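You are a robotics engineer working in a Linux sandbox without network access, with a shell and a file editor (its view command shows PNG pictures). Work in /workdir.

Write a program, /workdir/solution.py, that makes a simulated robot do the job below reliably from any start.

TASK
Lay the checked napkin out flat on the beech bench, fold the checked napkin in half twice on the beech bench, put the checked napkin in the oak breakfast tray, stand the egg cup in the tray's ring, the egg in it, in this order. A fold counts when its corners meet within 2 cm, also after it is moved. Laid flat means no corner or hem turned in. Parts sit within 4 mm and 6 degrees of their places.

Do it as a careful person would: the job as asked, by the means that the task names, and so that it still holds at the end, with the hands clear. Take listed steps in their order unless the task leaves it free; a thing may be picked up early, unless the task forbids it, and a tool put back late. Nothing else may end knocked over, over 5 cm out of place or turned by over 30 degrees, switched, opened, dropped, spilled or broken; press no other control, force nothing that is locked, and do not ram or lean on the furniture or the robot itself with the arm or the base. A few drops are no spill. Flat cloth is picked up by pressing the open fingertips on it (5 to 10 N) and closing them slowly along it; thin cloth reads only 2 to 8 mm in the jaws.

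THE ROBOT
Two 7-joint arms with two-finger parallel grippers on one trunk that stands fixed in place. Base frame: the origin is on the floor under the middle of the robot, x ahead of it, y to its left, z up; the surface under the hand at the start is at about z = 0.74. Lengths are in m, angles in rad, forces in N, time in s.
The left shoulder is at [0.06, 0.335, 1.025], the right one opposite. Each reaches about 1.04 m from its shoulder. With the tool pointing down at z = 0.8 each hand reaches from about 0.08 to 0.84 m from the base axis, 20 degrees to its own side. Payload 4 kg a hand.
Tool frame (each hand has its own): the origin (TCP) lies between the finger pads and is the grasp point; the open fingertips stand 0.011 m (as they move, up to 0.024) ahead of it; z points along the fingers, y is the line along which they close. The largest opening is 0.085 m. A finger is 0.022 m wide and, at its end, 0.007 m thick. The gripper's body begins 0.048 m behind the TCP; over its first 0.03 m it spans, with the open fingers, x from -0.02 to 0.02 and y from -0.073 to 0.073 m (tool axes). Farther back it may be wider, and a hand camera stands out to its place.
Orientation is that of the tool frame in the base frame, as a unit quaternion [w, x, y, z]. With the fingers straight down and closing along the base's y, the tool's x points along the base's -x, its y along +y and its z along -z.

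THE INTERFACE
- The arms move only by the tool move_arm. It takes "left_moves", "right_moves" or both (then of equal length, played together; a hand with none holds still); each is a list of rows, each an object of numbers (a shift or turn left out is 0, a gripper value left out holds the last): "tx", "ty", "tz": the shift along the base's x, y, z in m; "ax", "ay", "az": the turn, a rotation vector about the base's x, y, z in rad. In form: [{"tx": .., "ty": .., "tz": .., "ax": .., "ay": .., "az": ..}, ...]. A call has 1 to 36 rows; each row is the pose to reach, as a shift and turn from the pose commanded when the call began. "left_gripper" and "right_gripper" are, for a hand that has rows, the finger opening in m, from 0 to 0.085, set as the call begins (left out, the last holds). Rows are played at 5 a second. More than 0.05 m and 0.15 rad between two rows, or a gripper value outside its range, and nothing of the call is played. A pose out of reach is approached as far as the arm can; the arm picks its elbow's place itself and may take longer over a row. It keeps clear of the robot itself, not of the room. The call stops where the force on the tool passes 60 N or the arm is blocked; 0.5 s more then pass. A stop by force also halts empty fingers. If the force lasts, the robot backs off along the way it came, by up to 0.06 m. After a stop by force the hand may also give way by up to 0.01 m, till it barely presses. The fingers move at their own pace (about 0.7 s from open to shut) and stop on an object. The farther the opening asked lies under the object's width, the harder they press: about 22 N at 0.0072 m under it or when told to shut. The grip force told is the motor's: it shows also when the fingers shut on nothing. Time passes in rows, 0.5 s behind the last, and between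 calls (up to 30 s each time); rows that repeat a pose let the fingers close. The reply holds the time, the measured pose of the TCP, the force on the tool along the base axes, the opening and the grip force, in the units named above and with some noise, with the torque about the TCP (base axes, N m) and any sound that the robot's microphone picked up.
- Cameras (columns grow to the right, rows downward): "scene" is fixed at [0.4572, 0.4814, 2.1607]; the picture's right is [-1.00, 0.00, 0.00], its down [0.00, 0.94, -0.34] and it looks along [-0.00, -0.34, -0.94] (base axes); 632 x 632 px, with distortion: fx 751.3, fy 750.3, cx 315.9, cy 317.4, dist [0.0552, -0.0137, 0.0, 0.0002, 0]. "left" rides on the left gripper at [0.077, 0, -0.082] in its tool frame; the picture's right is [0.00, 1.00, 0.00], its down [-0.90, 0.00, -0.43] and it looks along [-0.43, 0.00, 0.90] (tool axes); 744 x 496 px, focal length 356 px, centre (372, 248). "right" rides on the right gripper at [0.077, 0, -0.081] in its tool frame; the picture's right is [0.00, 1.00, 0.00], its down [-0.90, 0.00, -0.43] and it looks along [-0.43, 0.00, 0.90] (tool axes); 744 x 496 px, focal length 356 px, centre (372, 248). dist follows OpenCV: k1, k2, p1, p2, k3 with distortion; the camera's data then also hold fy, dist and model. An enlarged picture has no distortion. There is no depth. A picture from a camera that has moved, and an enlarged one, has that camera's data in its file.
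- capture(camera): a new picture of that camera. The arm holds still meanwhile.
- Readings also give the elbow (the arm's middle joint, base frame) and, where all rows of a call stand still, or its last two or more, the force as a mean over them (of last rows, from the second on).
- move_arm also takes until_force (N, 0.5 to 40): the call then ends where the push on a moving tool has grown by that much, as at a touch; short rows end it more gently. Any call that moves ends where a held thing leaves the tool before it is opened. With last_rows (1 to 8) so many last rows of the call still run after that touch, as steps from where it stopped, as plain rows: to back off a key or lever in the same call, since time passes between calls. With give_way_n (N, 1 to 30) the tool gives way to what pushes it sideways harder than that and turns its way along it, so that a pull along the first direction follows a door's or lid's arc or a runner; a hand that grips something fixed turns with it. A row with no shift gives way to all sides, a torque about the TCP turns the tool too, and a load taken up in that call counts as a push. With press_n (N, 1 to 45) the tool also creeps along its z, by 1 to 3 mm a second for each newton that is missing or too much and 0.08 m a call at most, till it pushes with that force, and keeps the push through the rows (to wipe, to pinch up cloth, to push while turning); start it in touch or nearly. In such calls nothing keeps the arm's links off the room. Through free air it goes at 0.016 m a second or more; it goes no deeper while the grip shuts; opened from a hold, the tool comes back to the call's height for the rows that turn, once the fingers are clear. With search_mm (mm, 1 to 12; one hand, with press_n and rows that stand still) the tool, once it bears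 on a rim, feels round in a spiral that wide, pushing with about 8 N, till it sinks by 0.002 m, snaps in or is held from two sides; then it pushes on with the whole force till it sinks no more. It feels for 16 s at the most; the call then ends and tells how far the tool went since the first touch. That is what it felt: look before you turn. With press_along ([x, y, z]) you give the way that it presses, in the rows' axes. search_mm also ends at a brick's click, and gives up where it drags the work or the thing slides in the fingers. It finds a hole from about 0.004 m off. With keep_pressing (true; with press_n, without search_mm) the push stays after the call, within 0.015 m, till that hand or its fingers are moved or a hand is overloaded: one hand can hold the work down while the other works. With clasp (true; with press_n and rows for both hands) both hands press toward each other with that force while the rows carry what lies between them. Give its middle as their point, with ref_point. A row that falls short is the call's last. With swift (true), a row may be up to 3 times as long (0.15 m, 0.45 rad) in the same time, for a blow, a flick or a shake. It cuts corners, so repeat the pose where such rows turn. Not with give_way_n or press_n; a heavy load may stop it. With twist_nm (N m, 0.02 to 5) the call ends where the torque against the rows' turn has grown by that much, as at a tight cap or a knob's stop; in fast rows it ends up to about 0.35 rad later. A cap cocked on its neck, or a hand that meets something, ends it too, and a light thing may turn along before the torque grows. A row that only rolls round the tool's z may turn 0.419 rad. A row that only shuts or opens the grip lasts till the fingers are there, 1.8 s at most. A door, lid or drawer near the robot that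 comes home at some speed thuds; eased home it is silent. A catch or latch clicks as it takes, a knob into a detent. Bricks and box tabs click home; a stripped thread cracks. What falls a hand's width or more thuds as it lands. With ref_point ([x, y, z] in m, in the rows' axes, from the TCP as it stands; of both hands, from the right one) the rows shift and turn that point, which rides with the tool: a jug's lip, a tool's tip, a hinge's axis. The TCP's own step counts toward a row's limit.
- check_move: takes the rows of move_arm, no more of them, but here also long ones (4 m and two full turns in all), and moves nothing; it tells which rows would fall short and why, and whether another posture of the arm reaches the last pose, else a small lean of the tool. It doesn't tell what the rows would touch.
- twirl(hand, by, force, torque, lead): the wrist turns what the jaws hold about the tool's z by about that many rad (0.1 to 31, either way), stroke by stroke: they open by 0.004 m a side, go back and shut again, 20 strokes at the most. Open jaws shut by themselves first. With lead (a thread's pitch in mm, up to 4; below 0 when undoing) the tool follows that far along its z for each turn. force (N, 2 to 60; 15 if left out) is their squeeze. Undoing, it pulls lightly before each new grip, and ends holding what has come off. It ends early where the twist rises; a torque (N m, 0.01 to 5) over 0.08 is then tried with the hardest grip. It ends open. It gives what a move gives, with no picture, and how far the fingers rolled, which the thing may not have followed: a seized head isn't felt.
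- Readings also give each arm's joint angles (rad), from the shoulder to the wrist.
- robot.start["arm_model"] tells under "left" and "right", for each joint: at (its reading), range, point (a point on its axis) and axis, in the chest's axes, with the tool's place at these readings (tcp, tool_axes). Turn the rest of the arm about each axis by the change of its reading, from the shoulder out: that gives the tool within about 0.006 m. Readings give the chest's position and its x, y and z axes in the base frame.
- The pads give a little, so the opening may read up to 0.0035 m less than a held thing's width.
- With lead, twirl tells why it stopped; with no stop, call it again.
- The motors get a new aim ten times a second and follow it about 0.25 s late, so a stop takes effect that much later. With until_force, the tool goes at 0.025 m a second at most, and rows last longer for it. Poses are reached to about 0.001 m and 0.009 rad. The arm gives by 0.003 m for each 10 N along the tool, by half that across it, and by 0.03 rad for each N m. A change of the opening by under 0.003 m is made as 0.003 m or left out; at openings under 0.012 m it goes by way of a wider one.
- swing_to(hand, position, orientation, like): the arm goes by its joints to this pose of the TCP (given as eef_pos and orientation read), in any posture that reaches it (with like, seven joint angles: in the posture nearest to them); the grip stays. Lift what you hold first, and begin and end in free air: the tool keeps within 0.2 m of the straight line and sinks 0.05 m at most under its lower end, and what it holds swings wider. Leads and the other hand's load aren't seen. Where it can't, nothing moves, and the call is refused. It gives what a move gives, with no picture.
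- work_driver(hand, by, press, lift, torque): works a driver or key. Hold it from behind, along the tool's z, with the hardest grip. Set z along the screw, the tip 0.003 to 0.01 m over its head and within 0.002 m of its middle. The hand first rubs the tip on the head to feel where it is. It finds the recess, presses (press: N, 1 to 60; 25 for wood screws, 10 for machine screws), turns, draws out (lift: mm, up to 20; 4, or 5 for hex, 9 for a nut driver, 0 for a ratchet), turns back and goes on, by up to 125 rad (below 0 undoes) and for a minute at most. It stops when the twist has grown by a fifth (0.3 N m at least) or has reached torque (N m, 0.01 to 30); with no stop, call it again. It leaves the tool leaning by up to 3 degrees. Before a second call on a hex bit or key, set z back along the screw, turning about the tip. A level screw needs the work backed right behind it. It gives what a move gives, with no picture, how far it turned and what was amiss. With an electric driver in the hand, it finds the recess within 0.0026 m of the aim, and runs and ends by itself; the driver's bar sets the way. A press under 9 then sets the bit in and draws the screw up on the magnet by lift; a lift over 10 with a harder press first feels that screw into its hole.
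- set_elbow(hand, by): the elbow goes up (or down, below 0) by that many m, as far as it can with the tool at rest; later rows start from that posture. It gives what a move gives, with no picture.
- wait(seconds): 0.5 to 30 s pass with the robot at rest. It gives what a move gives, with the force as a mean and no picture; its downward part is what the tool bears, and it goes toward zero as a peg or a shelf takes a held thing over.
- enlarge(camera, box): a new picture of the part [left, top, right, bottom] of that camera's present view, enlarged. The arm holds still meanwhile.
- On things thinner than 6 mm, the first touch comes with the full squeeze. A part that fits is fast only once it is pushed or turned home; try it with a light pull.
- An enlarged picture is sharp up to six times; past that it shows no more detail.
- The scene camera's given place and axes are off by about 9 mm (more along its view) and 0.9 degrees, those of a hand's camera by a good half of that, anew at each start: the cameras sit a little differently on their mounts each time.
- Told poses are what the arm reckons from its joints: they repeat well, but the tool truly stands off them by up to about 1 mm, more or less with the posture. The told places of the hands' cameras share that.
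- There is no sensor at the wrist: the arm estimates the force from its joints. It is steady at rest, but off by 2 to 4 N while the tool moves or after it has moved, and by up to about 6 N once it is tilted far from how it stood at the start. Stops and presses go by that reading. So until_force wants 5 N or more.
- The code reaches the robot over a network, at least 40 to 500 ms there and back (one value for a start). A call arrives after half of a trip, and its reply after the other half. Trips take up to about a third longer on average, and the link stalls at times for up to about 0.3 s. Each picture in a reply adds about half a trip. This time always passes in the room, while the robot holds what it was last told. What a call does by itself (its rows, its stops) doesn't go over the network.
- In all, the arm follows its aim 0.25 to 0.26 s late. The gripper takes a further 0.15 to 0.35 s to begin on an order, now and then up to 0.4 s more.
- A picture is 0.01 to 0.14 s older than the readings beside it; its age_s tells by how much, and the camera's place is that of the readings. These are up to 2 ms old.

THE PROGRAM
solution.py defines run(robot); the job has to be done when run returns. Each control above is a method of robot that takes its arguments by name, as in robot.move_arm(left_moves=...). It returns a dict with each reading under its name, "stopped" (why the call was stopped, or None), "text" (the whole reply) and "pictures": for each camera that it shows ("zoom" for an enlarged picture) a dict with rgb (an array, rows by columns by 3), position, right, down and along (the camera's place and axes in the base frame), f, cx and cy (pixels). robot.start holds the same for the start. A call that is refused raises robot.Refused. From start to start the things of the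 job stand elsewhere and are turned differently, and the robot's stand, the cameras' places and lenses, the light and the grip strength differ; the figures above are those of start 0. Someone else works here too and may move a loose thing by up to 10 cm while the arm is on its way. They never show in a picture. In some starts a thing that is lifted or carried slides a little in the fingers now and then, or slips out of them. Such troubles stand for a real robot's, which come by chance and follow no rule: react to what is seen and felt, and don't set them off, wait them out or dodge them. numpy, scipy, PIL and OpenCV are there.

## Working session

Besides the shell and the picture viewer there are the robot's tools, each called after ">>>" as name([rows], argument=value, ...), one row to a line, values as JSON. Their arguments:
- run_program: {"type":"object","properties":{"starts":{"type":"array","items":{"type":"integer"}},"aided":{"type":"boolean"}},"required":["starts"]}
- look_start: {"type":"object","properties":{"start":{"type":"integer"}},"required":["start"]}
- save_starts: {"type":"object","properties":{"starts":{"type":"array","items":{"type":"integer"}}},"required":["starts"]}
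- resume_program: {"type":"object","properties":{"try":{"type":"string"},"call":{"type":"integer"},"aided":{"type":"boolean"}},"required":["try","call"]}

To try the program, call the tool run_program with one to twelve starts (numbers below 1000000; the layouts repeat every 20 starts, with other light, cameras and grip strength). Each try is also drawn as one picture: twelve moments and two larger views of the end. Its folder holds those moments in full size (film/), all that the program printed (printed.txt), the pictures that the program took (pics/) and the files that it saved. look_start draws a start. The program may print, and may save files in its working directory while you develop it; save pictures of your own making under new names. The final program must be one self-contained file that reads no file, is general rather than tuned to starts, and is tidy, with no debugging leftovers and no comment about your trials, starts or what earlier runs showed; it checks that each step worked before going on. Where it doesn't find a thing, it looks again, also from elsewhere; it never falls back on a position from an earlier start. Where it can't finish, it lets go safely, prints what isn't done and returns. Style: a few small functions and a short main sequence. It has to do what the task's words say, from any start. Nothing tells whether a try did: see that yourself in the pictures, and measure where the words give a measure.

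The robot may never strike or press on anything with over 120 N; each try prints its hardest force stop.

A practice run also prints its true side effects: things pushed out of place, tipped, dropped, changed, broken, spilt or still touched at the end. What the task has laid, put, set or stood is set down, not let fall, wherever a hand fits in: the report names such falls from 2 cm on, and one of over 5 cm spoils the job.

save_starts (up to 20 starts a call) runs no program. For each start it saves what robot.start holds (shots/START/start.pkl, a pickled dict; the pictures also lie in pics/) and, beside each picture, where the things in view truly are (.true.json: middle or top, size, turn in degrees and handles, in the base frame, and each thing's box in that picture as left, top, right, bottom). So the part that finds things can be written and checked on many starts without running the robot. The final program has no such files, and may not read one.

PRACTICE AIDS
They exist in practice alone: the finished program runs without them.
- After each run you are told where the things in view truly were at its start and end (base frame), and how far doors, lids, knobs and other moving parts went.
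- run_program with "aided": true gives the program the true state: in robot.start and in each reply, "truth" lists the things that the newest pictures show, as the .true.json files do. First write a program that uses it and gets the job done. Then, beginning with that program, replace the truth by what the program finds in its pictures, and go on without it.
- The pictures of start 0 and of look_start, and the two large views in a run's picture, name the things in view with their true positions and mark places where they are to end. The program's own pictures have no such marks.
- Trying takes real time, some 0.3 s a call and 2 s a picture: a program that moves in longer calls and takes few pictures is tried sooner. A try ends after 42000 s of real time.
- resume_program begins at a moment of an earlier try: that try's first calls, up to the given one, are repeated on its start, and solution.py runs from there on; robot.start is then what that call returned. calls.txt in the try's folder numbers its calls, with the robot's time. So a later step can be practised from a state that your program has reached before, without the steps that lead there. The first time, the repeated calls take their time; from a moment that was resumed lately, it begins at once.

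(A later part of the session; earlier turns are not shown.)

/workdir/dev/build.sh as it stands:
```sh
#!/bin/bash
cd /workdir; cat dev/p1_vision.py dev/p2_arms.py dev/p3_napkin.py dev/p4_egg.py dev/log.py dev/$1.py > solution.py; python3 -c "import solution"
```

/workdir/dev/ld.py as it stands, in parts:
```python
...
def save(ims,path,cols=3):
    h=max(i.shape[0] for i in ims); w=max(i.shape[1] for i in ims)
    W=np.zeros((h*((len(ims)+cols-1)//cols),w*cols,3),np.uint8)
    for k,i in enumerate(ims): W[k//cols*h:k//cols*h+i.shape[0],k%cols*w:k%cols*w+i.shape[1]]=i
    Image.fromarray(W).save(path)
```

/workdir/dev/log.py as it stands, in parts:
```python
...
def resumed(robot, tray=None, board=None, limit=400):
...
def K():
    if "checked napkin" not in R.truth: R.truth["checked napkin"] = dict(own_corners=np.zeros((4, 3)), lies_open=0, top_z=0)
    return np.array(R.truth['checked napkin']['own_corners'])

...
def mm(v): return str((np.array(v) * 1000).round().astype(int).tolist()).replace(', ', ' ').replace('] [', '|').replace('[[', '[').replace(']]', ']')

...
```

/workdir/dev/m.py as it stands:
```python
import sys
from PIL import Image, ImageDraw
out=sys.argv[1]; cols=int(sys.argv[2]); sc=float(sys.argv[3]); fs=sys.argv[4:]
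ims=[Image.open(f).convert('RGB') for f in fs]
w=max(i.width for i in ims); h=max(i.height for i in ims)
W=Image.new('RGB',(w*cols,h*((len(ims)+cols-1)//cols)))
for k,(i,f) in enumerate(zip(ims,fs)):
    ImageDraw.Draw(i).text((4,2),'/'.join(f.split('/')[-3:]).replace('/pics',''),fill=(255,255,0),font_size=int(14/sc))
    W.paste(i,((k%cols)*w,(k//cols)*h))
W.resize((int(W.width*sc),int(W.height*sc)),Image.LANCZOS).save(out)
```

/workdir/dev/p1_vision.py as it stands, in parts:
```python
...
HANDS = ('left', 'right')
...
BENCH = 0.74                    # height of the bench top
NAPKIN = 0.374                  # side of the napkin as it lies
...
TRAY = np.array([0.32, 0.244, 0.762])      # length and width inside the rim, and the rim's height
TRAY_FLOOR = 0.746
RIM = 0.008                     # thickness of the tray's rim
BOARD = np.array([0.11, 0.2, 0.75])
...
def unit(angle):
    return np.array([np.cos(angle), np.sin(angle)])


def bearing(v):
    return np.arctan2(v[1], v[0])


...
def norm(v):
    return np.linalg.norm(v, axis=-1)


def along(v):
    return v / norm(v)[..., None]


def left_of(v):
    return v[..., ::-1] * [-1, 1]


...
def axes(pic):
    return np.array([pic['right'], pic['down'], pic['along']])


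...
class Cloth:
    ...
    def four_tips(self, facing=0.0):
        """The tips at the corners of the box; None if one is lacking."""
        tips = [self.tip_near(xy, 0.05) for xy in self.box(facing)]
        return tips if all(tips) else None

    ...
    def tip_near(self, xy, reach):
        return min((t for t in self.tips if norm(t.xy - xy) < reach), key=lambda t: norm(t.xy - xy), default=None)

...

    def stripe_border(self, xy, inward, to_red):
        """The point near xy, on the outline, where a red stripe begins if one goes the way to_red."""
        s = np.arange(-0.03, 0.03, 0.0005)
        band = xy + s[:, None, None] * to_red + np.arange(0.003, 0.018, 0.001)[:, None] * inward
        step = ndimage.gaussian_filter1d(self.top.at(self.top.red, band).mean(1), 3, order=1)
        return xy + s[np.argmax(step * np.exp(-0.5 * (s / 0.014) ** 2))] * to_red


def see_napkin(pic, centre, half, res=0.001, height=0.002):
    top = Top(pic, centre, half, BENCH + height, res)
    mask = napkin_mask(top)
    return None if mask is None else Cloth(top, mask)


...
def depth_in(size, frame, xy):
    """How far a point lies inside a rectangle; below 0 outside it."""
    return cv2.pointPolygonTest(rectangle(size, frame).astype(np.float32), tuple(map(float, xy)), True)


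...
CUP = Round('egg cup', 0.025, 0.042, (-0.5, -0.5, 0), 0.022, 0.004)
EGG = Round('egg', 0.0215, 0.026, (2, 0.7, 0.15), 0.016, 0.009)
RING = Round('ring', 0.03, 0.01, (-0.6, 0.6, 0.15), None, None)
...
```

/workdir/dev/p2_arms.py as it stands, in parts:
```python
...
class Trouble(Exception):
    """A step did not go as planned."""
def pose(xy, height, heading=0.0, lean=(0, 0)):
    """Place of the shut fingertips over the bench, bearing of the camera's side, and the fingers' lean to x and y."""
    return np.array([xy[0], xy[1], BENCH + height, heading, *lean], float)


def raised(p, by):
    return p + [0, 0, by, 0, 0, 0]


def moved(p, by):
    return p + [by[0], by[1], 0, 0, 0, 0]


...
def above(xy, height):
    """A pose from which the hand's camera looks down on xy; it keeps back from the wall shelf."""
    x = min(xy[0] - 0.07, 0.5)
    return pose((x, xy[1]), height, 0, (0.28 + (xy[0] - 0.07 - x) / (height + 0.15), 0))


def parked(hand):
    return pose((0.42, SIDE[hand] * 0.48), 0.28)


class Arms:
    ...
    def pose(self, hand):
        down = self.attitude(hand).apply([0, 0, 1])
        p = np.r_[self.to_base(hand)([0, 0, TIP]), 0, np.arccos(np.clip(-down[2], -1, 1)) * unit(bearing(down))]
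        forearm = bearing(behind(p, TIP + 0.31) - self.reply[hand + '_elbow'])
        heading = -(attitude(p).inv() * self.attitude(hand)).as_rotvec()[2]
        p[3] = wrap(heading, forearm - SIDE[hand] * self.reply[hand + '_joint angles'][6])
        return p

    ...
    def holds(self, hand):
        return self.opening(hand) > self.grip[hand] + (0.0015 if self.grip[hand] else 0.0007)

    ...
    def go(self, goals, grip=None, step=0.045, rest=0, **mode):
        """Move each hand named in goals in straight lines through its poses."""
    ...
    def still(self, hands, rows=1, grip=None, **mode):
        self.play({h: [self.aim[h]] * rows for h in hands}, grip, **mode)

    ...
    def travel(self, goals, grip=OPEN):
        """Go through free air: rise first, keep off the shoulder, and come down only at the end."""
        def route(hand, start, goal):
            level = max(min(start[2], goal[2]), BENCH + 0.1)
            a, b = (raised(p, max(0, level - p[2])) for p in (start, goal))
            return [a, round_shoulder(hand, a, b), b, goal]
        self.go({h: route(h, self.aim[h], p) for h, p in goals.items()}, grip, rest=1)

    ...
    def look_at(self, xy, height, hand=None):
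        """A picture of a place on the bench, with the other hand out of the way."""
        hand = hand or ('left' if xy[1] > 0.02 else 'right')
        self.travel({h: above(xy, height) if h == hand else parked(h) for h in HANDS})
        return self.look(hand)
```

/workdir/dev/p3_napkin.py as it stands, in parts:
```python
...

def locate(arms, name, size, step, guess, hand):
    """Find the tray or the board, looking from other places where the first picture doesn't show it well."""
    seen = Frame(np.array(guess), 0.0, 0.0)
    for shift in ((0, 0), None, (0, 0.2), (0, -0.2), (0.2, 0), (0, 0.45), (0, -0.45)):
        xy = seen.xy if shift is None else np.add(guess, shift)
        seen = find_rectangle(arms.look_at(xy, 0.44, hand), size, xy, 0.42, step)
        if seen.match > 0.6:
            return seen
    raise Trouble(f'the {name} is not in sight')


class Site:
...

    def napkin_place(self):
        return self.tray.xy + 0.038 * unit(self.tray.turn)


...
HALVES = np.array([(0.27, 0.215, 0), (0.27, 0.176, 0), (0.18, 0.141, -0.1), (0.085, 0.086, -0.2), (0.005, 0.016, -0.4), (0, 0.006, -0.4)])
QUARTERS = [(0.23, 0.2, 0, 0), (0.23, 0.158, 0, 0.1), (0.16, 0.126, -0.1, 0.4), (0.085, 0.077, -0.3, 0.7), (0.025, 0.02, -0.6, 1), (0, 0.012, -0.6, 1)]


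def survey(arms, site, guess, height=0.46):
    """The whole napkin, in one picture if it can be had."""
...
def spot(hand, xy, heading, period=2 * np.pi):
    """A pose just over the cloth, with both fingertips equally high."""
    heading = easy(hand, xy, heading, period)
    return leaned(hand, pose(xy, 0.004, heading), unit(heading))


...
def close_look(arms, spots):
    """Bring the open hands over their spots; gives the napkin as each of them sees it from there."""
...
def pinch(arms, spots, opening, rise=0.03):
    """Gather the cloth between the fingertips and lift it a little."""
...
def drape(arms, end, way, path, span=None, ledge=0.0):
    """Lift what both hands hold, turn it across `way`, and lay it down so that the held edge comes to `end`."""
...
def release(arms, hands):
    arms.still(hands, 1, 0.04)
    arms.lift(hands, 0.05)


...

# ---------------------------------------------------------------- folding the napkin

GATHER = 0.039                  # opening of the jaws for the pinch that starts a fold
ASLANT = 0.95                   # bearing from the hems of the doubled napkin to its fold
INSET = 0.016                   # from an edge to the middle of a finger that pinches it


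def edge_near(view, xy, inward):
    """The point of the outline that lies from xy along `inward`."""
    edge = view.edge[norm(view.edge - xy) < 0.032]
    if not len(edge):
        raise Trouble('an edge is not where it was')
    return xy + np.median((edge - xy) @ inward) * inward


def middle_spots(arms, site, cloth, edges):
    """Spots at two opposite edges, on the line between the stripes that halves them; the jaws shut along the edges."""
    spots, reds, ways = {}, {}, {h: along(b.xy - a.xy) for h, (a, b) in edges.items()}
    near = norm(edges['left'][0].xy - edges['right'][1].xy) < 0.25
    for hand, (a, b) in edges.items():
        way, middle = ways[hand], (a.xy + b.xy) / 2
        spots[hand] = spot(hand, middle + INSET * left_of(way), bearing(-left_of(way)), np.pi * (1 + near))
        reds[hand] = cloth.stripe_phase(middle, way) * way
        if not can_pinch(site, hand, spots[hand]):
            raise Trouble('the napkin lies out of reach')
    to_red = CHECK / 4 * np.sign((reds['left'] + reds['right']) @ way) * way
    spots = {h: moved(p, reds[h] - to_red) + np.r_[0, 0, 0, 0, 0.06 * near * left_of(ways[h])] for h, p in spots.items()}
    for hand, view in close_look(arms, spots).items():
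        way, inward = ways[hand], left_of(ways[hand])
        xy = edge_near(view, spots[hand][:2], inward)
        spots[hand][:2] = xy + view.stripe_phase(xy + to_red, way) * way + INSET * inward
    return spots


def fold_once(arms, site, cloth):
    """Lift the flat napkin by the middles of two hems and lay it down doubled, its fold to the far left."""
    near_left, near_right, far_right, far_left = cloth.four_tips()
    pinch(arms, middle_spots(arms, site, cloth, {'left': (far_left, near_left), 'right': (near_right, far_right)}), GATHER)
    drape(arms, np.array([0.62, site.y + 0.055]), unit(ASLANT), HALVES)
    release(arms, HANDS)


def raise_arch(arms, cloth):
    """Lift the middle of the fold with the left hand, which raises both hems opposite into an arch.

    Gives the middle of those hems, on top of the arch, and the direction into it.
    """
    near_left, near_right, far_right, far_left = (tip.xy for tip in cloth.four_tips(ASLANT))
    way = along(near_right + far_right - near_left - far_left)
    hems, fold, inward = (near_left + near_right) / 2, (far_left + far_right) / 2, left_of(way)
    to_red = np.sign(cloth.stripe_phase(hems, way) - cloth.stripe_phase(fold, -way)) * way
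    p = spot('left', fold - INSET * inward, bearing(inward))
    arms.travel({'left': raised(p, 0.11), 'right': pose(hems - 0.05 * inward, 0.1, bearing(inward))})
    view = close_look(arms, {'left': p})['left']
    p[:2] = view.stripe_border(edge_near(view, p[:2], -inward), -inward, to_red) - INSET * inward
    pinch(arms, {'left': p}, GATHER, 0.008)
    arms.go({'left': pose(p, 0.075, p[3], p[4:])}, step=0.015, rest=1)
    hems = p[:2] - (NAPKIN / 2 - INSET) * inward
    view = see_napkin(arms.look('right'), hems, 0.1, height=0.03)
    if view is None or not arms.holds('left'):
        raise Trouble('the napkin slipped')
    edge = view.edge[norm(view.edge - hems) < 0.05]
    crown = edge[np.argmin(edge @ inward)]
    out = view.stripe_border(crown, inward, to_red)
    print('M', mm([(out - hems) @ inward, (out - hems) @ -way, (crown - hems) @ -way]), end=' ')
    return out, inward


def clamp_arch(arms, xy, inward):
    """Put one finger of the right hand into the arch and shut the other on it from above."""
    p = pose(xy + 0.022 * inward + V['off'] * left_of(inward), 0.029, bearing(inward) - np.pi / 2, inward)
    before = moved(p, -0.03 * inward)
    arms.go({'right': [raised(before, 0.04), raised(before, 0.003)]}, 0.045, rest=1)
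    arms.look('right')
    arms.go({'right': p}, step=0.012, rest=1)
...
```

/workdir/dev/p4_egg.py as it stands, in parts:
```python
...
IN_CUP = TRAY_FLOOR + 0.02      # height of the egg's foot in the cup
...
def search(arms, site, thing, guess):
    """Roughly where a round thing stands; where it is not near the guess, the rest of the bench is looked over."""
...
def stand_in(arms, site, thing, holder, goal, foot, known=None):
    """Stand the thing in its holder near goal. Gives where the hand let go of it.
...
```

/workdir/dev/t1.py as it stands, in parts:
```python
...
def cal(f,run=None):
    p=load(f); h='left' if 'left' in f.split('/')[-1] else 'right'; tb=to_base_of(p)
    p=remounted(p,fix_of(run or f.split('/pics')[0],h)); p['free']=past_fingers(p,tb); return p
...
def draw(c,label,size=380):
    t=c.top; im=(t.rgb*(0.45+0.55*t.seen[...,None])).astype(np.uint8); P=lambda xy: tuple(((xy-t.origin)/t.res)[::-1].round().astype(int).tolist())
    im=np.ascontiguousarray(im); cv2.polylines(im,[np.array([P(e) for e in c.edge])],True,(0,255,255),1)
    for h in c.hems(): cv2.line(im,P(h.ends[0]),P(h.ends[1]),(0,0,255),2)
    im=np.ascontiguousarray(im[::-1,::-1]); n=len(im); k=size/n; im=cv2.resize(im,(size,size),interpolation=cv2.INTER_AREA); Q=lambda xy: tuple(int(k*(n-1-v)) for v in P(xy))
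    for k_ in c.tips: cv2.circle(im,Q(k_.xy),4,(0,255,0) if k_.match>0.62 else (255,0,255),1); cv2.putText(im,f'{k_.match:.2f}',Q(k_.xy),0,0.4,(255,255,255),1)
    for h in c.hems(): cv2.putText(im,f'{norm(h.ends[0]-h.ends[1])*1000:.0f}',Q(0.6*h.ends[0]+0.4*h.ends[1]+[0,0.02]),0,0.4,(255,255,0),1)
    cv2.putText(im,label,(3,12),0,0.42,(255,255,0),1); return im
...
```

```bash
cd /workdir; cp dev/p3_napkin.py dev/p3_v5.py; python3 - <<'EOF'
s=open('dev/p3_napkin.py').read()
i=s.index("# ---------------------------------------------------------------- folding the napkin")
head=s[:i].rstrip()+"\n"
head=head.replace("QUARTERS = [(0.23, 0.2, 0, 0), (0.23, 0.158, 0, 0.1), (0.16, 0.126, -0.1, 0.4), (0.085, 0.077, -0.3, 0.7), (0.025, 0.02, -0.6, 1), (0, 0.012, -0.6, 1)]\n","")
open('dev/p3_napkin.py','w').write(head)
mid=s[s.index("def edge_near"):s.index("def fold_once")]
mid=mid.replace("""    near = norm(edges['left'][0].xy - edges['right'][1].xy) < 0.25
""","").replace("bearing(-left_of(way)), np.pi * (1 + near))","bearing(-left_of(way)), np.pi)").replace(" + np.r_[0, 0, 0, 0, 0.06 * near * left_of(ways[h])]","")
new='''

# ---------------------------------------------------------------- folding the napkin

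GATHER = 0.039                  # opening of the jaws for the pinch that starts the first fold
INSET = 0.016                   # from an edge to the middle of a finger that pinches it
JUT = 0.019                     # how far the doubled napkin's end is carried past the inside of the tray's rim
STRIP = 0.361                   # length of the doubled napkin, seen from above, with that end on the rim
ROLL = [(0.017, 0.05, 0.2), (0.052, 0.05, -0.3), (0.11, 0.038, -0.5), (0.19, 0.03, -0.5), (0.29, 0.028, -0.3)]


'''+mid+'''def fold_once(arms, site, cloth):
    """Lift the flat napkin by the middles of two hems and lay it down doubled, one end just over the tray's rim."""
    near_left, near_right, far_right, far_left = cloth.four_tips()
    site.find_tray(arms)
    pinch(arms, middle_spots(arms, site, cloth, {'left': (far_left, near_left), 'right': (near_right, far_right)}), GATHER)
    drape(arms, site.in_tray(PLACE + 0.08, JUT - (TRAY[1] + NAPKIN) / 2), unit(site.tray.turn), HALVES, ledge=0.022)
    release(arms, HANDS)


def stroke_off(arms, opening, way, path):
    """Open the left hand a little and take it away along `way`, which lays down the edge that it held."""
    arms.still(['left'], 2, opening)
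    arms.go({'left': [raised(moved(arms.aim['left'], on * way), up) for on, up in path]}, step=0.015)


def clamp_end(arms, p, way):
    """Put one finger of the left hand under the end that juts over the rim, and shut the other on it from above."""
    before = moved(p, -0.035 * way)
    arms.travel({'left': raised(before, 0.05), 'right': parked('right')}, 0.04)
    for _ in range(2):
        arms.go({'left': [before, before, p]}, step=0.015, rest=1)
        arms.go({'left': raised(p, 0.003)}, 0.0, rest=2)
        if arms.holds('left'):
            return
        arms.go({'left': [raised(p, 0.003), raised(before, 0.003)]}, 0.04, step=0.01)
    raise Trouble('the end of the napkin is not in the jaws')


def fold_again(arms, site, cloth):
    """Take the doubled napkin by the end on the rim and roll that end over, low down, onto the other one."""
    near_left, near_right, far_right, far_left = cloth.box()
    way = along(near_right + far_right - near_left - far_left)
    end = edge_near(cloth, (near_right + far_right) / 2, -way)
    length = -depth_in(TRAY, site.tray, end)
    rim, heading = end - length * way, bearing(left_of(way))
    clamp_end(arms, pose(rim + 0.009 * way, 0.03, heading, way), way)
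    path = ROLL + [(2 * length - STRIP, 0.012, -0.15)]
    arms.go({'left': [pose(rim + on * way, height, heading, lean * way) for on, height, lean in path]}, step=0.025, rest=1)
    if not arms.holds('left'):
        raise Trouble('the napkin slipped')
    stroke_off(arms, 0.012, way, [(0.012, 0.008), (0.035, 0.02), (0.04, 0.06)])


def carry(arms, site, cloth):
    """Take the folded napkin by the middle of its last fold and draw it over the rim into the tray."""
    near_left, _, _, far_left = cloth.box()
    way, into = left_of(along(far_left - near_left)), left_of(unit(site.tray.turn))
    p = spot('left', (near_left + far_left) / 2, bearing(far_left - near_left))
    p[:2] = edge_near(close_look(arms, {'left': p})['left'], p[:2], -way) - 0.01 * way
    pinch(arms, {'left': p}, 0.032, 0.012)
    end = pose(site.in_tray(PLACE, NAPKIN / 4 - 0.013), 0.016, site.tray.turn, -0.2 * into)
    arms.go({'left': [raised(moved(p, 0.03 * way), 0.044), raised(moved(end, -0.03 * into), 0.034), end]}, step=0.025)
    stroke_off(arms, 0.016, into, [(0.008, 0.004), (0.022, 0.03), (0.022, 0.08)])


def lies_folded(cloth, size, slack):
    """Whether the napkin fills a rectangle of this size, with at most `slack` sticking out."""
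    box = cloth.box()
    sides = norm(box[[3, 1]] - box[0])
    excess = sides - size
    return cloth.whole and excess.max() < slack and excess.min() > -0.03 and cloth.area > 0.9 * sides.prod()
'''
open('dev/p3_fold.py','w').write(new)
s=open('dev/p2_arms.py').read()
s=s.replace('''    def napkin_place(self):
        return self.tray.xy + 0.038 * unit(self.tray.turn)
''','''    def find_tray(self, arms):
        self.tray = locate(arms, 'tray', TRAY, 0.07, self.tray.xy, 'left', 0.32)

    def in_tray(self, x, y):
        """A point given from the tray's middle, along the tray's own axes."""
        return self.tray.xy + x * unit(self.tray.turn) + y * left_of(unit(self.tray.turn))
''').replace("def locate(arms, name, size, step, guess, hand):","def locate(arms, name, size, step, guess, hand, height=0.44):").replace("arms.look_at(xy, 0.44, hand)","arms.look_at(xy, height, hand)")
open('dev/p2_arms.py','w').write(s)
s=open('dev/p1_vision.py').read()
i=s.index("    def stripe_border");j=s.index("def see_napkin")
s=s[:i].rstrip()+"\n\n\n"+s[j:]
s=s.replace("RIM = 0.008 ","PLACE = 0.038                   # from the tray's middle to that of the part which its ring leaves free\nRIM = 0.008 ")
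open('dev/p1_vision.py','w').write(s)
EOF
sed -i 's#dev/p3_napkin.py#dev/p3_napkin.py dev/p3_fold.py#' dev/build.sh
cat > dev/x34.py <<'EOF'

def spreadness(tag, cloth):
    k = K(); b = cloth.box(); s = norm(b[[3, 1]] - b[0]); tips = [cloth.tip_near(xy, 0.05) for xy in b]
    pairs = sorted(norm(k[:, None] - k)[np.triu_indices(4, 1)] * 1000)
    print(f'{tag} box {mm(s)} fill {cloth.area / s.prod():.2f} match', [t and round(float(t.match), 2) for t in tips], 'pairs', np.round(pairs[:2] if pairs[-1] > 200 else pairs[-1:]).astype(int).tolist(), mm(k - [0, 0, BENCH]))

def run(robot):
    arms, site = resumed(robot)
    cloth = survey(arms, site, site.middle)
    fold_once(arms, site, cloth); print('tray', mm(site.tray.xy), round(site.tray.turn, 3), R.truth['oak breakfast tray']['centre'])
    cloth = survey(arms, site, site.in_tray(PLACE, -0.3), 0.3); spreadness('FOLD 1', cloth)
    fold_again(arms, site, cloth)
    cloth = survey(arms, site, site.in_tray(PLACE, -0.39), 0.26); spreadness('FOLD 2', cloth)
    carry(arms, site, cloth)
    cloth = survey(arms, site, site.in_tray(PLACE, 0), 0.26); spreadness('TRAY', cloth)
    cup = stand_in(arms, site, CUP, RING, search(arms, site, RING, site.tray.xy), TRAY_FLOOR)
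    stand_in(arms, site, EGG, CUP, cup, IN_CUP, cup)
    arms.travel({h: parked(h) for h in HANDS})
EOF
dev/build.sh x34
```

```text
(no output)
```

>>> resume_program(try="065_start114", call=61, aided=true)

```text
start 114: the program crashed; ended at 155 s after 5 calls; force stops 0; side effects: none; picture: runs/136_start114/film.png
truly, at the start (base frame, m): checked napkin middle [0.579, -0.349, 0.758], its own corners [[0.608, -0.276, 0.745], [0.68, -0.346, 0.743], [0.608, -0.473, 0.741], [0.411, -0.302, 0.741]], 30% lying open; beech bench top [0.585, 0.19, 0.74], turned -90.0 degrees; oak breakfast tray top [0.443, 0.37, 0.746], turned -90.0 degrees; egg cup middle [0.299, -0.333, 0.771], turned -8.0 degrees; boiled egg middle [0.312, -0.244, 0.777], turned -8.0 degrees; egg board middle [0.305, -0.288, 0.752], turned -8.0 degrees; oak breakfast tray middle [0.405, 0.37, 0.751], turned -90.0 degrees
truly, at the end (base frame, m): checked napkin middle [0.477, 0.024, 0.741], its own corners [[0.295, -0.159, 0.745], [0.288, 0.213, 0.742], [0.662, 0.209, 0.741], [0.661, -0.167, 0.741]], 100% lying open; beech bench top [0.585, 0.19, 0.74], turned -90.0 degrees; oak breakfast tray top [0.443, 0.37, 0.746], turned -90.0 degrees; egg cup middle [0.299, -0.333, 0.771], turned -8.0 degrees; boiled egg middle [0.312, -0.244, 0.777], turned -8.0 degrees; egg board middle [0.305, -0.288, 0.752], turned -8.0 degrees
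[5] t=155 seen 0.99 m0.74 [380 373 375 373] h0.73 | 1.0 [366 372 374 376] 0.75 Traceback (most recent call last):
  File "<frozen runpy>", line 203, in _run_module_as_main
  File "<frozen runpy>", line 88, in _run_code
  File "solution.py", line 1162, in run
    fold_once(arms, site, cloth); print('tray', mm(site.tray.xy), round(site.tray.turn, 3), R.truth['oak breakfast tray']['centre'])
    ~~~~~~~~~^^^^^^^^^^^^^^^^^^^
  File "solution.py", line 868, in fold_once
    site.find_tray(arms)
    ^^^^^^^^^^^^^^
AttributeError: 'Site' object has no attribute 'find_tray'
```

>>> resume_program(try="065_start89", call=81, aided=true)

```text
start 89: the program crashed; ended at 211 s after 5 calls; force stops 0; side effects: none; picture: runs/137_start89/film.png
truly, at the start (base frame, m): checked napkin middle [0.645, -0.366, 0.758], its own corners [[0.687, -0.331, 0.741], [0.738, -0.406, 0.743], [0.624, -0.445, 0.74], [0.543, -0.239, 0.741]], 31% lying open; beech bench top [0.635, 0.09, 0.74], turned -90.0 degrees; oak breakfast tray top [0.493, 0.27, 0.746], turned -90.0 degrees; egg cup middle [0.345, -0.441, 0.771], turned 4.0 degrees; boiled egg middle [0.344, -0.361, 0.777], turned -2.0 degrees; egg board middle [0.343, -0.406, 0.752], turned -2.0 degrees; oak breakfast tray middle [0.455, 0.27, 0.751], turned -90.0 degrees
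truly, at the end (base frame, m): checked napkin middle [0.498, -0.083, 0.741], its own corners [[0.31, -0.268, 0.742], [0.313, 0.109, 0.743], [0.685, 0.1, 0.741], [0.682, -0.274, 0.741]], 99% lying open; beech bench top [0.635, 0.09, 0.74], turned -90.0 degrees; oak breakfast tray top [0.493, 0.27, 0.746], turned -90.0 degrees; egg cup middle [0.345, -0.441, 0.771], turned 4.0 degrees; boiled egg middle [0.344, -0.361, 0.777], turned -2.0 degrees; oak breakfast tray middle [0.455, 0.27, 0.751], turned -90.0 degrees
[5] t=211 seen 0.99 m0.77 [377 373 372 370] h0.81 | 0.99 [372 377 372 374] 0.747 Traceback (most recent call last):
  File "<frozen runpy>", line 203, in _run_module_as_main
  File "<frozen runpy>", line 88, in _run_code
  File "solution.py", line 1162, in run
    fold_once(arms, site, cloth); print('tray', mm(site.tray.xy), round(site.tray.turn, 3), R.truth['oak breakfast tray']['centre'])
    ~~~~~~~~~^^^^^^^^^^^^^^^^^^^
  File "solution.py", line 868, in fold_once
    site.find_tray(arms)
    ^^^^^^^^^^^^^^
AttributeError: 'Site' object has no attribute 'find_tray'
```

>>> resume_program(try="065_start80", call=97, aided=true)

```text
start 80: the program crashed; ended at 240 s after 9 calls; force stops 0; side effects: none; picture: runs/138_start80/film.png
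truly, at the start (base frame, m): checked napkin middle [0.657, -0.38, 0.758], its own corners [[0.707, -0.352, 0.74], [0.75, -0.432, 0.742], [0.629, -0.442, 0.74], [0.566, -0.248, 0.741]], 27% lying open; beech bench top [0.685, 0.14, 0.74], turned -90.0 degrees; oak breakfast tray top [0.543, 0.32, 0.746], turned -90.0 degrees; egg cup middle [0.405, -0.386, 0.771], turned 0.0 degrees; boiled egg middle [0.405, -0.296, 0.777], turned 0.0 degrees; egg board middle [0.405, -0.341, 0.752], turned 0.0 degrees; oak breakfast tray middle [0.505, 0.32, 0.751], turned -90.0 degrees
truly, at the end (base frame, m): checked napkin middle [0.54, -0.01, 0.741], its own corners [[0.353, 0.176, 0.741], [0.352, -0.189, 0.741], [0.716, -0.198, 0.741], [0.727, 0.172, 0.743]], 98% lying open; beech bench top [0.685, 0.14, 0.74], turned -90.0 degrees; oak breakfast tray top [0.543, 0.32, 0.746], turned -90.0 degrees; egg cup middle [0.405, -0.386, 0.771], turned 0.0 degrees; boiled egg middle [0.405, -0.296, 0.777], turned 0.0 degrees; oak breakfast tray middle [0.505, 0.32, 0.751], turned -90.0 degrees
site [(0.506, 0.325, 0.007), (0.403, -0.34, 0.0)]
[9] t=240 seen 0.99 m0.66 [371 364 369 373] h0.81 | 0.98 [374 365 364 370] 0.753 Traceback (most recent call last):
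  File "<frozen runpy>", line 203, in _run_module_as_main
  File "<frozen runpy>", line 88, in _run_code
  File "solution.py", line 1162, in run
    fold_once(arms, site, cloth); print('tray', mm(site.tray.xy), round(site.tray.turn, 3), R.truth['oak breakfast tray']['centre'])
    ~~~~~~~~~^^^^^^^^^^^^^^^^^^^
  File "solution.py", line 868, in fold_once
    site.find_tray(arms)
    ^^^^^^^^^^^^^^
AttributeError: 'Site' object has no attribute 'find_tray'
```

```bash
cd /workdir; grep -n "class Site\|def locate" dev/p*.py | grep -v "_v\|old"; python3 - <<'EOF'
s=open('dev/p3_napkin.py').read()
s=s.replace('''    def napkin_place(self):
        return self.tray.xy + 0.038 * unit(self.tray.turn)
''','''    def find_tray(self, arms):
        self.tray = locate(arms, 'tray', TRAY, 0.07, self.tray.xy, 'left', 0.32)

    def in_tray(self, x, y):
        """A point given from the tray's middle, along the tray's own axes."""
        return self.tray.xy + x * unit(self.tray.turn) + y * left_of(unit(self.tray.turn))
''').replace("def locate(arms, name, size, step, guess, hand):","def locate(arms, name, size, step, guess, hand, height=0.44):").replace("arms.look_at(xy, 0.44, hand)","arms.look_at(xy, height, hand)")
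open('dev/p3_napkin.py','w').write(s)
EOF
grep -n "napkin_place\|find_tray" dev/p[1-4]_{vision,arms,napkin,fold,egg}.py 2>/dev/null; dev/build.sh x34; head -50 dev/mock.py
```

```text
dev/p3_napkin.py:5:def locate(arms, name, size, step, guess, hand):
dev/p3_napkin.py:16:class Site:
dev/p3_napkin.py:32:    def find_tray(self, arms):
dev/p3_fold.py:41:    site.find_tray(arms)
import sys, pickle, json, numpy as np, cv2, os, time
from scipy.spatial.transform import Rotation as Rot
sys.path.insert(0,'/workdir'); import solution as S
class Mock:
    class Refused(Exception): pass
    def __init__(s,k):
        s.start=pickle.load(open(f'/workdir/shots/{k}/start.pkl','rb')); s.T={t['name']+('' if 'centre' in t else ' top'):t for t in json.load(open(f'/workdir/shots/{k}/pics/000_scene.true.json'))['things']}
        s.bx,s.by,_=s.T['beech bench top']['top']; s.t=0.0
        s.p={h:np.array(s.start[h+'_eef_pos']) for h in S.HANDS}; s.R={h:Rot.from_quat(np.roll(s.start[h+'_orientation'],-1)) for h in S.HANDS}
        s.g={h:0.085 for h in S.HANDS}; s.held={h:False for h in S.HANDS}
        s.head={h:(-np.pi if s.start[h+'_joint angles'][6]*S.SIDE[h]>0 else np.pi) for h in S.HANDS}
        s.state=0; s.set(np.array([s.bx-0.13,s.by-0.42]),-np.pi/2,[(0,0),(0.12,0),(0.16,0.2),(0,0.15)]); s.n=0
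    def set(s,o,a,poly): s.o,s.a,s.poly=np.array(o),a,np.array(poly,float)
    def reply(s):
        r={'time_s':round(s.t,1),'stopped':None,'text':'time_s'}
        for h in S.HANDS:
            z=s.R[h].apply([0,0,1]); w=s.p[h]-0.31*z; el=(w+S.shoulder(h))/2+[0,0,0.2]
            r.update({h+'_eef_pos':s.p[h].round(4).tolist(),h+'_orientation':np.roll(s.R[h].as_quat(),1).tolist(),h+'_elbow':el.tolist(),h+'_opening':0.003 if s.held[h] else s.g[h],h+'_grip_force':0,h+'_contact_force':[0,0,0],
                      h+'_joint angles':[0,0,-0.5,0,0,0,round(float(S.SIDE[h]*(S.bearing(w-el)-s.head[h])),2)]})
        return r
    def swing_to(s,hand,position,orientation,like):
        s.p[hand]=np.array(position); s.R[hand]=Rot.from_quat(np.roll(orientation,-1)); s.head[hand]=0; s.t+=12; return s.reply()
    def move_arm(s,**k):
        was=dict(s.held)
        for h in S.HANDS:
            if h+'_moves' not in k: continue
            rows=np.array([[0]*6]+[[r[a] for a in ('tx','ty','tz','ax','ay','az')] for r in k[h+'_moves']]); assert len(rows)<=37
            assert np.linalg.norm(np.diff(rows[:,:3],axis=0),axis=1).max()<=0.05,'long row'
            Rs=Rot.from_rotvec(rows[:,3:]); d=(Rs[1:]*Rs[:-1].inv()); assert d.magnitude().max()<=0.15,'long turn'
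            if h+'_gripper' in k:
                g=k[h+'_gripper']; s.held[h]=g==0 and (s.held[h] or s.p[h][2]<0.785 and s.g[h]>0); s.g[h]=g
            for row,R in zip(rows,Rs):
                w=s.p[h]+row[:3]-0.31*(R*s.R[h]).apply([0,0,1]); dist=np.linalg.norm(w-S.shoulder(h))
                if not 0.22<dist<0.73: print('!! reach',h,(s.p[h]+row[:3]).round(3),round(dist,3))
            s.p[h]=s.p[h]+rows[-1,:3]; s.R[h]=Rs[-1]*s.R[h]; s.head[h]+=d.as_rotvec()[:,2].sum(); n=len(rows)
            if 'press_n' in k: s.p[h][2]=0.764
            q7=s.reply()[h+'_joint angles'][6]
            if abs(q7)>2.8: print('!! q7',h,q7)
        s.t+=0.2*n+0.4+(4 if 'press_n' in k and 0 in (k.get('left_gripper'),k.get('right_gripper')) else 0); m=(s.p['left']+s.p['right'])[:2]/2
        if s.state==0 and s.held['right'] and s.p['right'][2]>1.2: s.state=1
        if s.state==1 and s.p['right'][2]<0.85: s.state=2; s.set(s.p['right'][:2]+[-0.03,0.47],-3*np.pi/4,[(0,0),(0.25,0.05),(0.33,0.36),(0,0.2)])
        if all(was.values()) and not any(s.held.values()):
            s.state+=1
            if s.state==3: s.set(m+[-0.28,-0.03],-0.65,[(0,0),(0.38,0),(0.1,0.38),(0,0.38)])
            if s.state==4: s.set(m+[0.375,0.19],np.pi,[(0,0),(0.36,0),(0.362,0.37),(0,0.38)])
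            if s.state==5: s.set(m+[-0.19,-0.19],0,[(0,0),(0.38,0),(0.38,0.19),(0,0.19)])
            if s.state>=6: s.set(m+[-0.01,-0.095],0,[(0,0),(0.19,0),(0.19,0.19),(0,0.19)])
        if s.state==4 and k.get('press_n')==4: s.poly=np.array([(0,0),(0.38,0),(0.38,0.38),(0,0.38)])
        return s.reply()
    def enlarge(s,**k): return {"text":"","pictures":{}}
```

>>> resume_program(try="065_start114", call=61, aided=true)

```text
start 114: the program ran to its end; ended at 322 s after 88 calls; force stops 0; side effects: none; picture: runs/139_start114/film.png
truly, at the start (base frame, m): checked napkin middle [0.579, -0.349, 0.758], its own corners [[0.608, -0.276, 0.745], [0.68, -0.346, 0.743], [0.608, -0.473, 0.741], [0.411, -0.302, 0.741]], 30% lying open; beech bench top [0.585, 0.19, 0.74], turned -90.0 degrees; oak breakfast tray top [0.443, 0.37, 0.746], turned -90.0 degrees; egg cup middle [0.299, -0.333, 0.771], turned -8.0 degrees; boiled egg middle [0.312, -0.244, 0.777], turned -8.0 degrees; egg board middle [0.305, -0.288, 0.752], turned -8.0 degrees; oak breakfast tray middle [0.405, 0.37, 0.751], turned -90.0 degrees
truly, at the end (base frame, m): checked napkin middle [0.438, 0.371, 0.748], its own corners [[0.355, 0.265, 0.748], [0.35, 0.291, 0.749], [0.351, 0.294, 0.75], [0.353, 0.264, 0.747]], 27% lying open; beech bench top [0.585, 0.19, 0.74], turned -90.0 degrees; oak breakfast tray top [0.443, 0.37, 0.746], turned -90.0 degrees; egg cup middle [0.288, 0.425, 0.767], turned -3.0 degrees; boiled egg middle [0.288, 0.425, 0.794], turned 51.0 degrees; oak breakfast tray middle [0.405, 0.37, 0.751], turned -90.0 degrees; egg board middle [0.306, -0.288, 0.752], turned -8.0 degrees
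[5] t=155 seen 0.99 m0.75 [380 372 375 372] h0.70 | 1.0 [366 372 374 376] 0.75 tray [399 372] 0.0 [0.405, 0.37, 0.751]
[23] t=193 seen 0.52 FOLD 1 box [228 404] fill 0.79 match [0.2, 0.92, 0.65, 0.19] pairs [3, 7] [348 -103 2|345 268 26|347 264 21|346 -105 1]
[31] t=215 seen 0.26 FOLD 2 box [196 197] fill 0.95 match [0.22, 0.19, 0.15, 0.09] pairs [22] [351 -129 2|351 -115 4|352 -110 5|349 -131 1]
[45] t=242 seen 0.28 TRAY box [197 217] fill 0.92 match [0.35, 0.18, 0.13, 0.25] pairs [30] [355 265 8|350 291 9|351 294 10|353 264 7]
  [62] ['stand_in', 'lower', 'go'] stopped in row 11 (left hand): the force on the tool changed by as muc []
  [82] ['stand_in', 'lower', 'go'] stopped in row 10 (left hand): the force on the tool changed by as muc []
```

```bash
cd /workdir; grep -n "def locate" dev/p3_napkin.py; ls runs/139_start114/pics/*.png | tail -22 | xargs -n1 basename | tr '\n' ' '; python3 dev/m.py /tmp/a.png 3 0.7 $(ls runs/139_start114/pics/*.png | tail -17 | head -9)
```

```text
5:def locate(arms, name, size, step, guess, hand, height=0.44):
085_left.png 087_left.png 088_right.png 090_left.png 092_left.png 095_left.png 096_right.png 111_left.png 121_right.png 123_left.png 137_left.png 139_left.png 142_right.png 145_left.png 148_left.png 154_left.png 162_left.png 164_right.png 168_left.png 171_left.png 177_left.png 184_left.png 
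```

View /tmp/a.png

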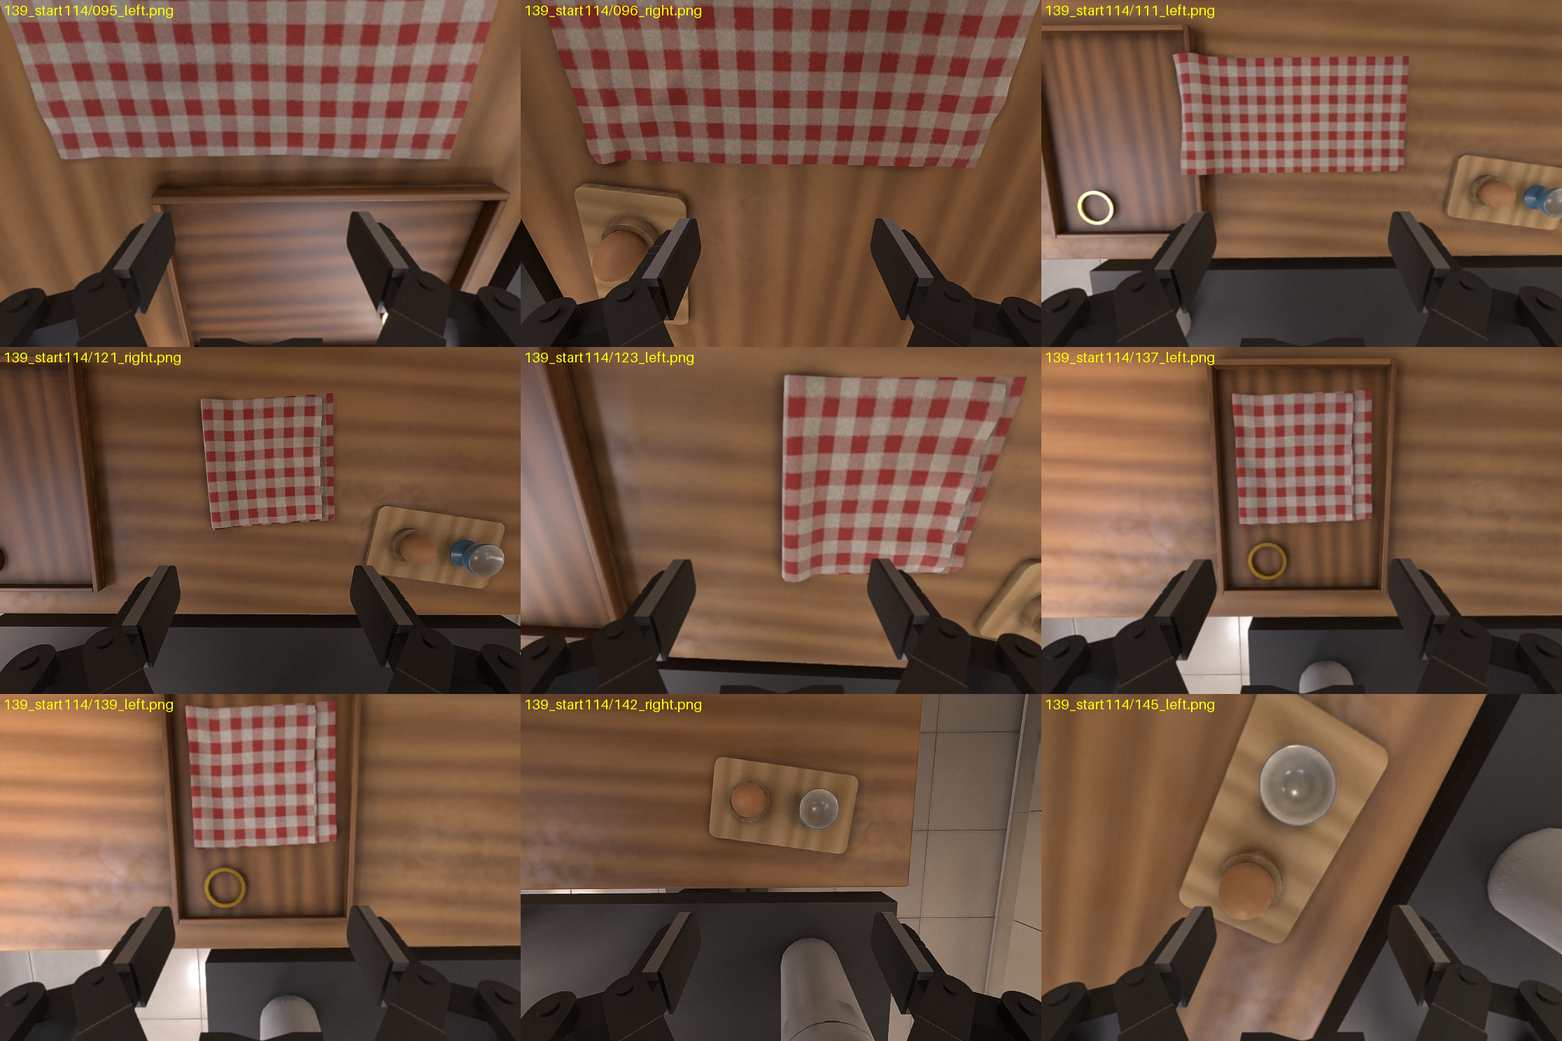

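```bash
cd /workdir; cat dev/ld.py; cat dev/sv.py; cat runs/139_start114/pics/111_left.json | head -c 900
```

```text
import json, numpy as np, cv2, glob
from PIL import Image
def load(path):
    d=json.load(open(path.replace('.png','.json')))
    p={k:(np.array(v) if isinstance(v,list) else v) for k,v in d.items()}
    p['rgb']=np.array(Image.open(path).convert('RGB'))
    return p
def save(ims,path,cols=3):
    h=max(i.shape[0] for i in ims); w=max(i.shape[1] for i in ims)
    W=np.zeros((h*((len(ims)+cols-1)//cols),w*cols,3),np.uint8)
    for k,i in enumerate(ims): W[k//cols*h:k//cols*h+i.shape[0],k%cols*w:k%cols*w+i.shape[1]]=i
    Image.fromarray(W).save(path)
"""sv.py cols half kind runs... : draw the pictures taken by function `kind` in these runs"""
import sys,re; sys.path.insert(0,'/workdir/dev')
from t1 import *
def shots(run,kind):
    fs=[f for f in sorted(glob.glob(f'/workdir/runs/{run}/pics/*.png')) if '/000_' not in f]
    L=open(f'/workdir/runs/{run}/log.txt').read().split('\n'); out=[]
    ms=[(re.match(r"\[(\d+)\] (\S*) .*'camera': '(\w+)'",l),i) for i,l in enumerate(L)]; ms=[(m,i) for m,i in ms if m]
    for (m,i),f in zip(ms,fs):
        if re.search(kind,m[2]): out.append((f,int(m[1]),np.array(eval(L[i+1].split('NAPKIN ')[1].split(']]')[0]+']]'))/1000 if 'NAPKIN' in L[i+1] else None))
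    return out
if __name__=='__main__':
    cols,half,kind=int(sys.argv[1]),float(sys.argv[2]),sys.argv[3]; ims=[]; sl=eval('slice(%s)'%os.environ.get('N','99')); SZ=int(os.environ.get('SZ',300))
    for run in sys.argv[4:]:
        for f,n,K in shots(run,kind)[sl]:
            if 'scene' in f: continue
            p=cal(f); c=see_napkin(p,centre_of(p),half)
            if not c: continue
            im=draw(c,f"{run.replace('_start','s')} [{n}] {f[-12:-4]}",SZ)
            if K is not None:
                for j,k in enumerate(K): cv2.putText(im,str(j),tuple(int(SZ*(1-v/(2*half)))+d for v,d in zip((k[:2]-c.top.origin)[::-1],(-3,4))),0,0.4,(0,255,0),1)
            ims.append(im)
    save(ims,'/tmp/a.png',cols)
{"position": [0.4119, 0.0722, 1.1619], "right": [-0.0016, -1.0, 0.0035], "down": [-0.9863, 0.0021, 0.1645], "along": [-0.1645, -0.0031, -0.9863], "f": 355.8, "cx": 372.0, "cy": 248.0, "age_s": 0.031}
```

```bash
cd /workdir; sed -n 1,60p dev/t1.py; python3 - <<'EOF'
import sys; sys.path.insert(0,'/workdir/dev'); sys.path.insert(0,'/workdir')
from t1 import *
p=cal('/workdir/runs/139_start114/pics/111_left.png'); c=see_napkin(p,(0.44,0.09),0.26); t=c.top
n=lambda a,lo,hi: np.dstack([np.clip((a[::-1,::-1]-lo)/(hi-lo)*255,0,255).astype(np.uint8)]*3)
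save([draw(c,'a',520),n(t.tan,-0.1,0.7),n(t.red,0,1.2)],'/tmp/a.png',3)
EOF
```

```text
import sys; sys.path.insert(0,'/workdir/dev')
from p1_vision import *; from ld import *
import pickle, os
def to_base_of(pic):
    A=axes(pic); ty=A[0]; tx=-0.9026*A[1]-0.4305*A[2]; tz=np.cross(tx,ty)
    T=np.array([tx,ty,tz]); o=pic['position']-np.array([0.077,0,-0.0815])@T
    return lambda p: o+p@T
FIX={}
def fix_of(run,h):
    if (run,h) not in FIX:
        p=load(f'{run}/pics/000_{h}.png'); FIX[run,h]=mount_error(p,to_base_of(p))
    return FIX[run,h]
def cal(f,run=None):
    p=load(f); h='left' if 'left' in f.split('/')[-1] else 'right'; tb=to_base_of(p)
    p=remounted(p,fix_of(run or f.split('/pics')[0],h)); p['free']=past_fingers(p,tb); return p
def centre_of(p):
    c=p['position'][:2]+p['along'][:2]*(0.74-p['position'][2])/p['along'][2]
    t=Top(p,c,0.5,res=0.002); m=napkin_mask(t)
    if m is None: return c
    ij=np.argwhere(m); return t.xy((ij.min(0)+ij.max(0))/2)
def draw(c,label,size=380):
    t=c.top; im=(t.rgb*(0.45+0.55*t.seen[...,None])).astype(np.uint8); P=lambda xy: tuple(((xy-t.origin)/t.res)[::-1].round().astype(int).tolist())
    im=np.ascontiguousarray(im); cv2.polylines(im,[np.array([P(e) for e in c.edge])],True,(0,255,255),1)
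    for h in c.hems(): cv2.line(im,P(h.ends[0]),P(h.ends[1]),(0,0,255),2)
    im=np.ascontiguousarray(im[::-1,::-1]); n=len(im); k=size/n; im=cv2.resize(im,(size,size),interpolation=cv2.INTER_AREA); Q=lambda xy: tuple(int(k*(n-1-v)) for v in P(xy))
    for k_ in c.tips: cv2.circle(im,Q(k_.xy),4,(0,255,0) if k_.match>0.62 else (255,0,255),1); cv2.putText(im,f'{k_.match:.2f}',Q(k_.xy),0,0.4,(255,255,255),1)
    for h in c.hems(): cv2.putText(im,f'{norm(h.ends[0]-h.ends[1])*1000:.0f}',Q(0.6*h.ends[0]+0.4*h.ends[1]+[0,0.02]),0,0.4,(255,255,0),1)
    cv2.putText(im,label,(3,12),0,0.42,(255,255,0),1); return im
if __name__=='__main__':
    ims=[]
    for f in sys.argv[3:]:
        p=cal(f); c=see_napkin(p,centre_of(p),float(sys.argv[2]))
        if c: ims.append(draw(c,f.replace('/pics','')[5:-4]))
    save(ims,'/tmp/a.png',int(sys.argv[1]))Traceback (most recent call last):
  File "<stdin>", line 3, in <module>
  File "/workdir/dev/t1.py", line 15, in cal
    p=remounted(p,fix_of(run or f.split('/pics')[0],h)); p['free']=past_fingers(p,tb); return p
                  ~~~~~~^^^^^^^^^^^^^^^^^^^^^^^^^^^^^^
  File "/workdir/dev/t1.py", line 11, in fix_of
    p=load(f'{run}/pics/000_{h}.png'); FIX[run,h]=mount_error(p,to_base_of(p))
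  File "/workdir/dev/ld.py", line 4, in load
    d=json.load(open(path.replace('.png','.json')))
                ~~~~^^^^^^^^^^^^^^^^^^^^^^^^^^^^^^
FileNotFoundError: [Errno 2] No such file or directory: '/workdir/runs/139_start114/pics/000_left.json'
```

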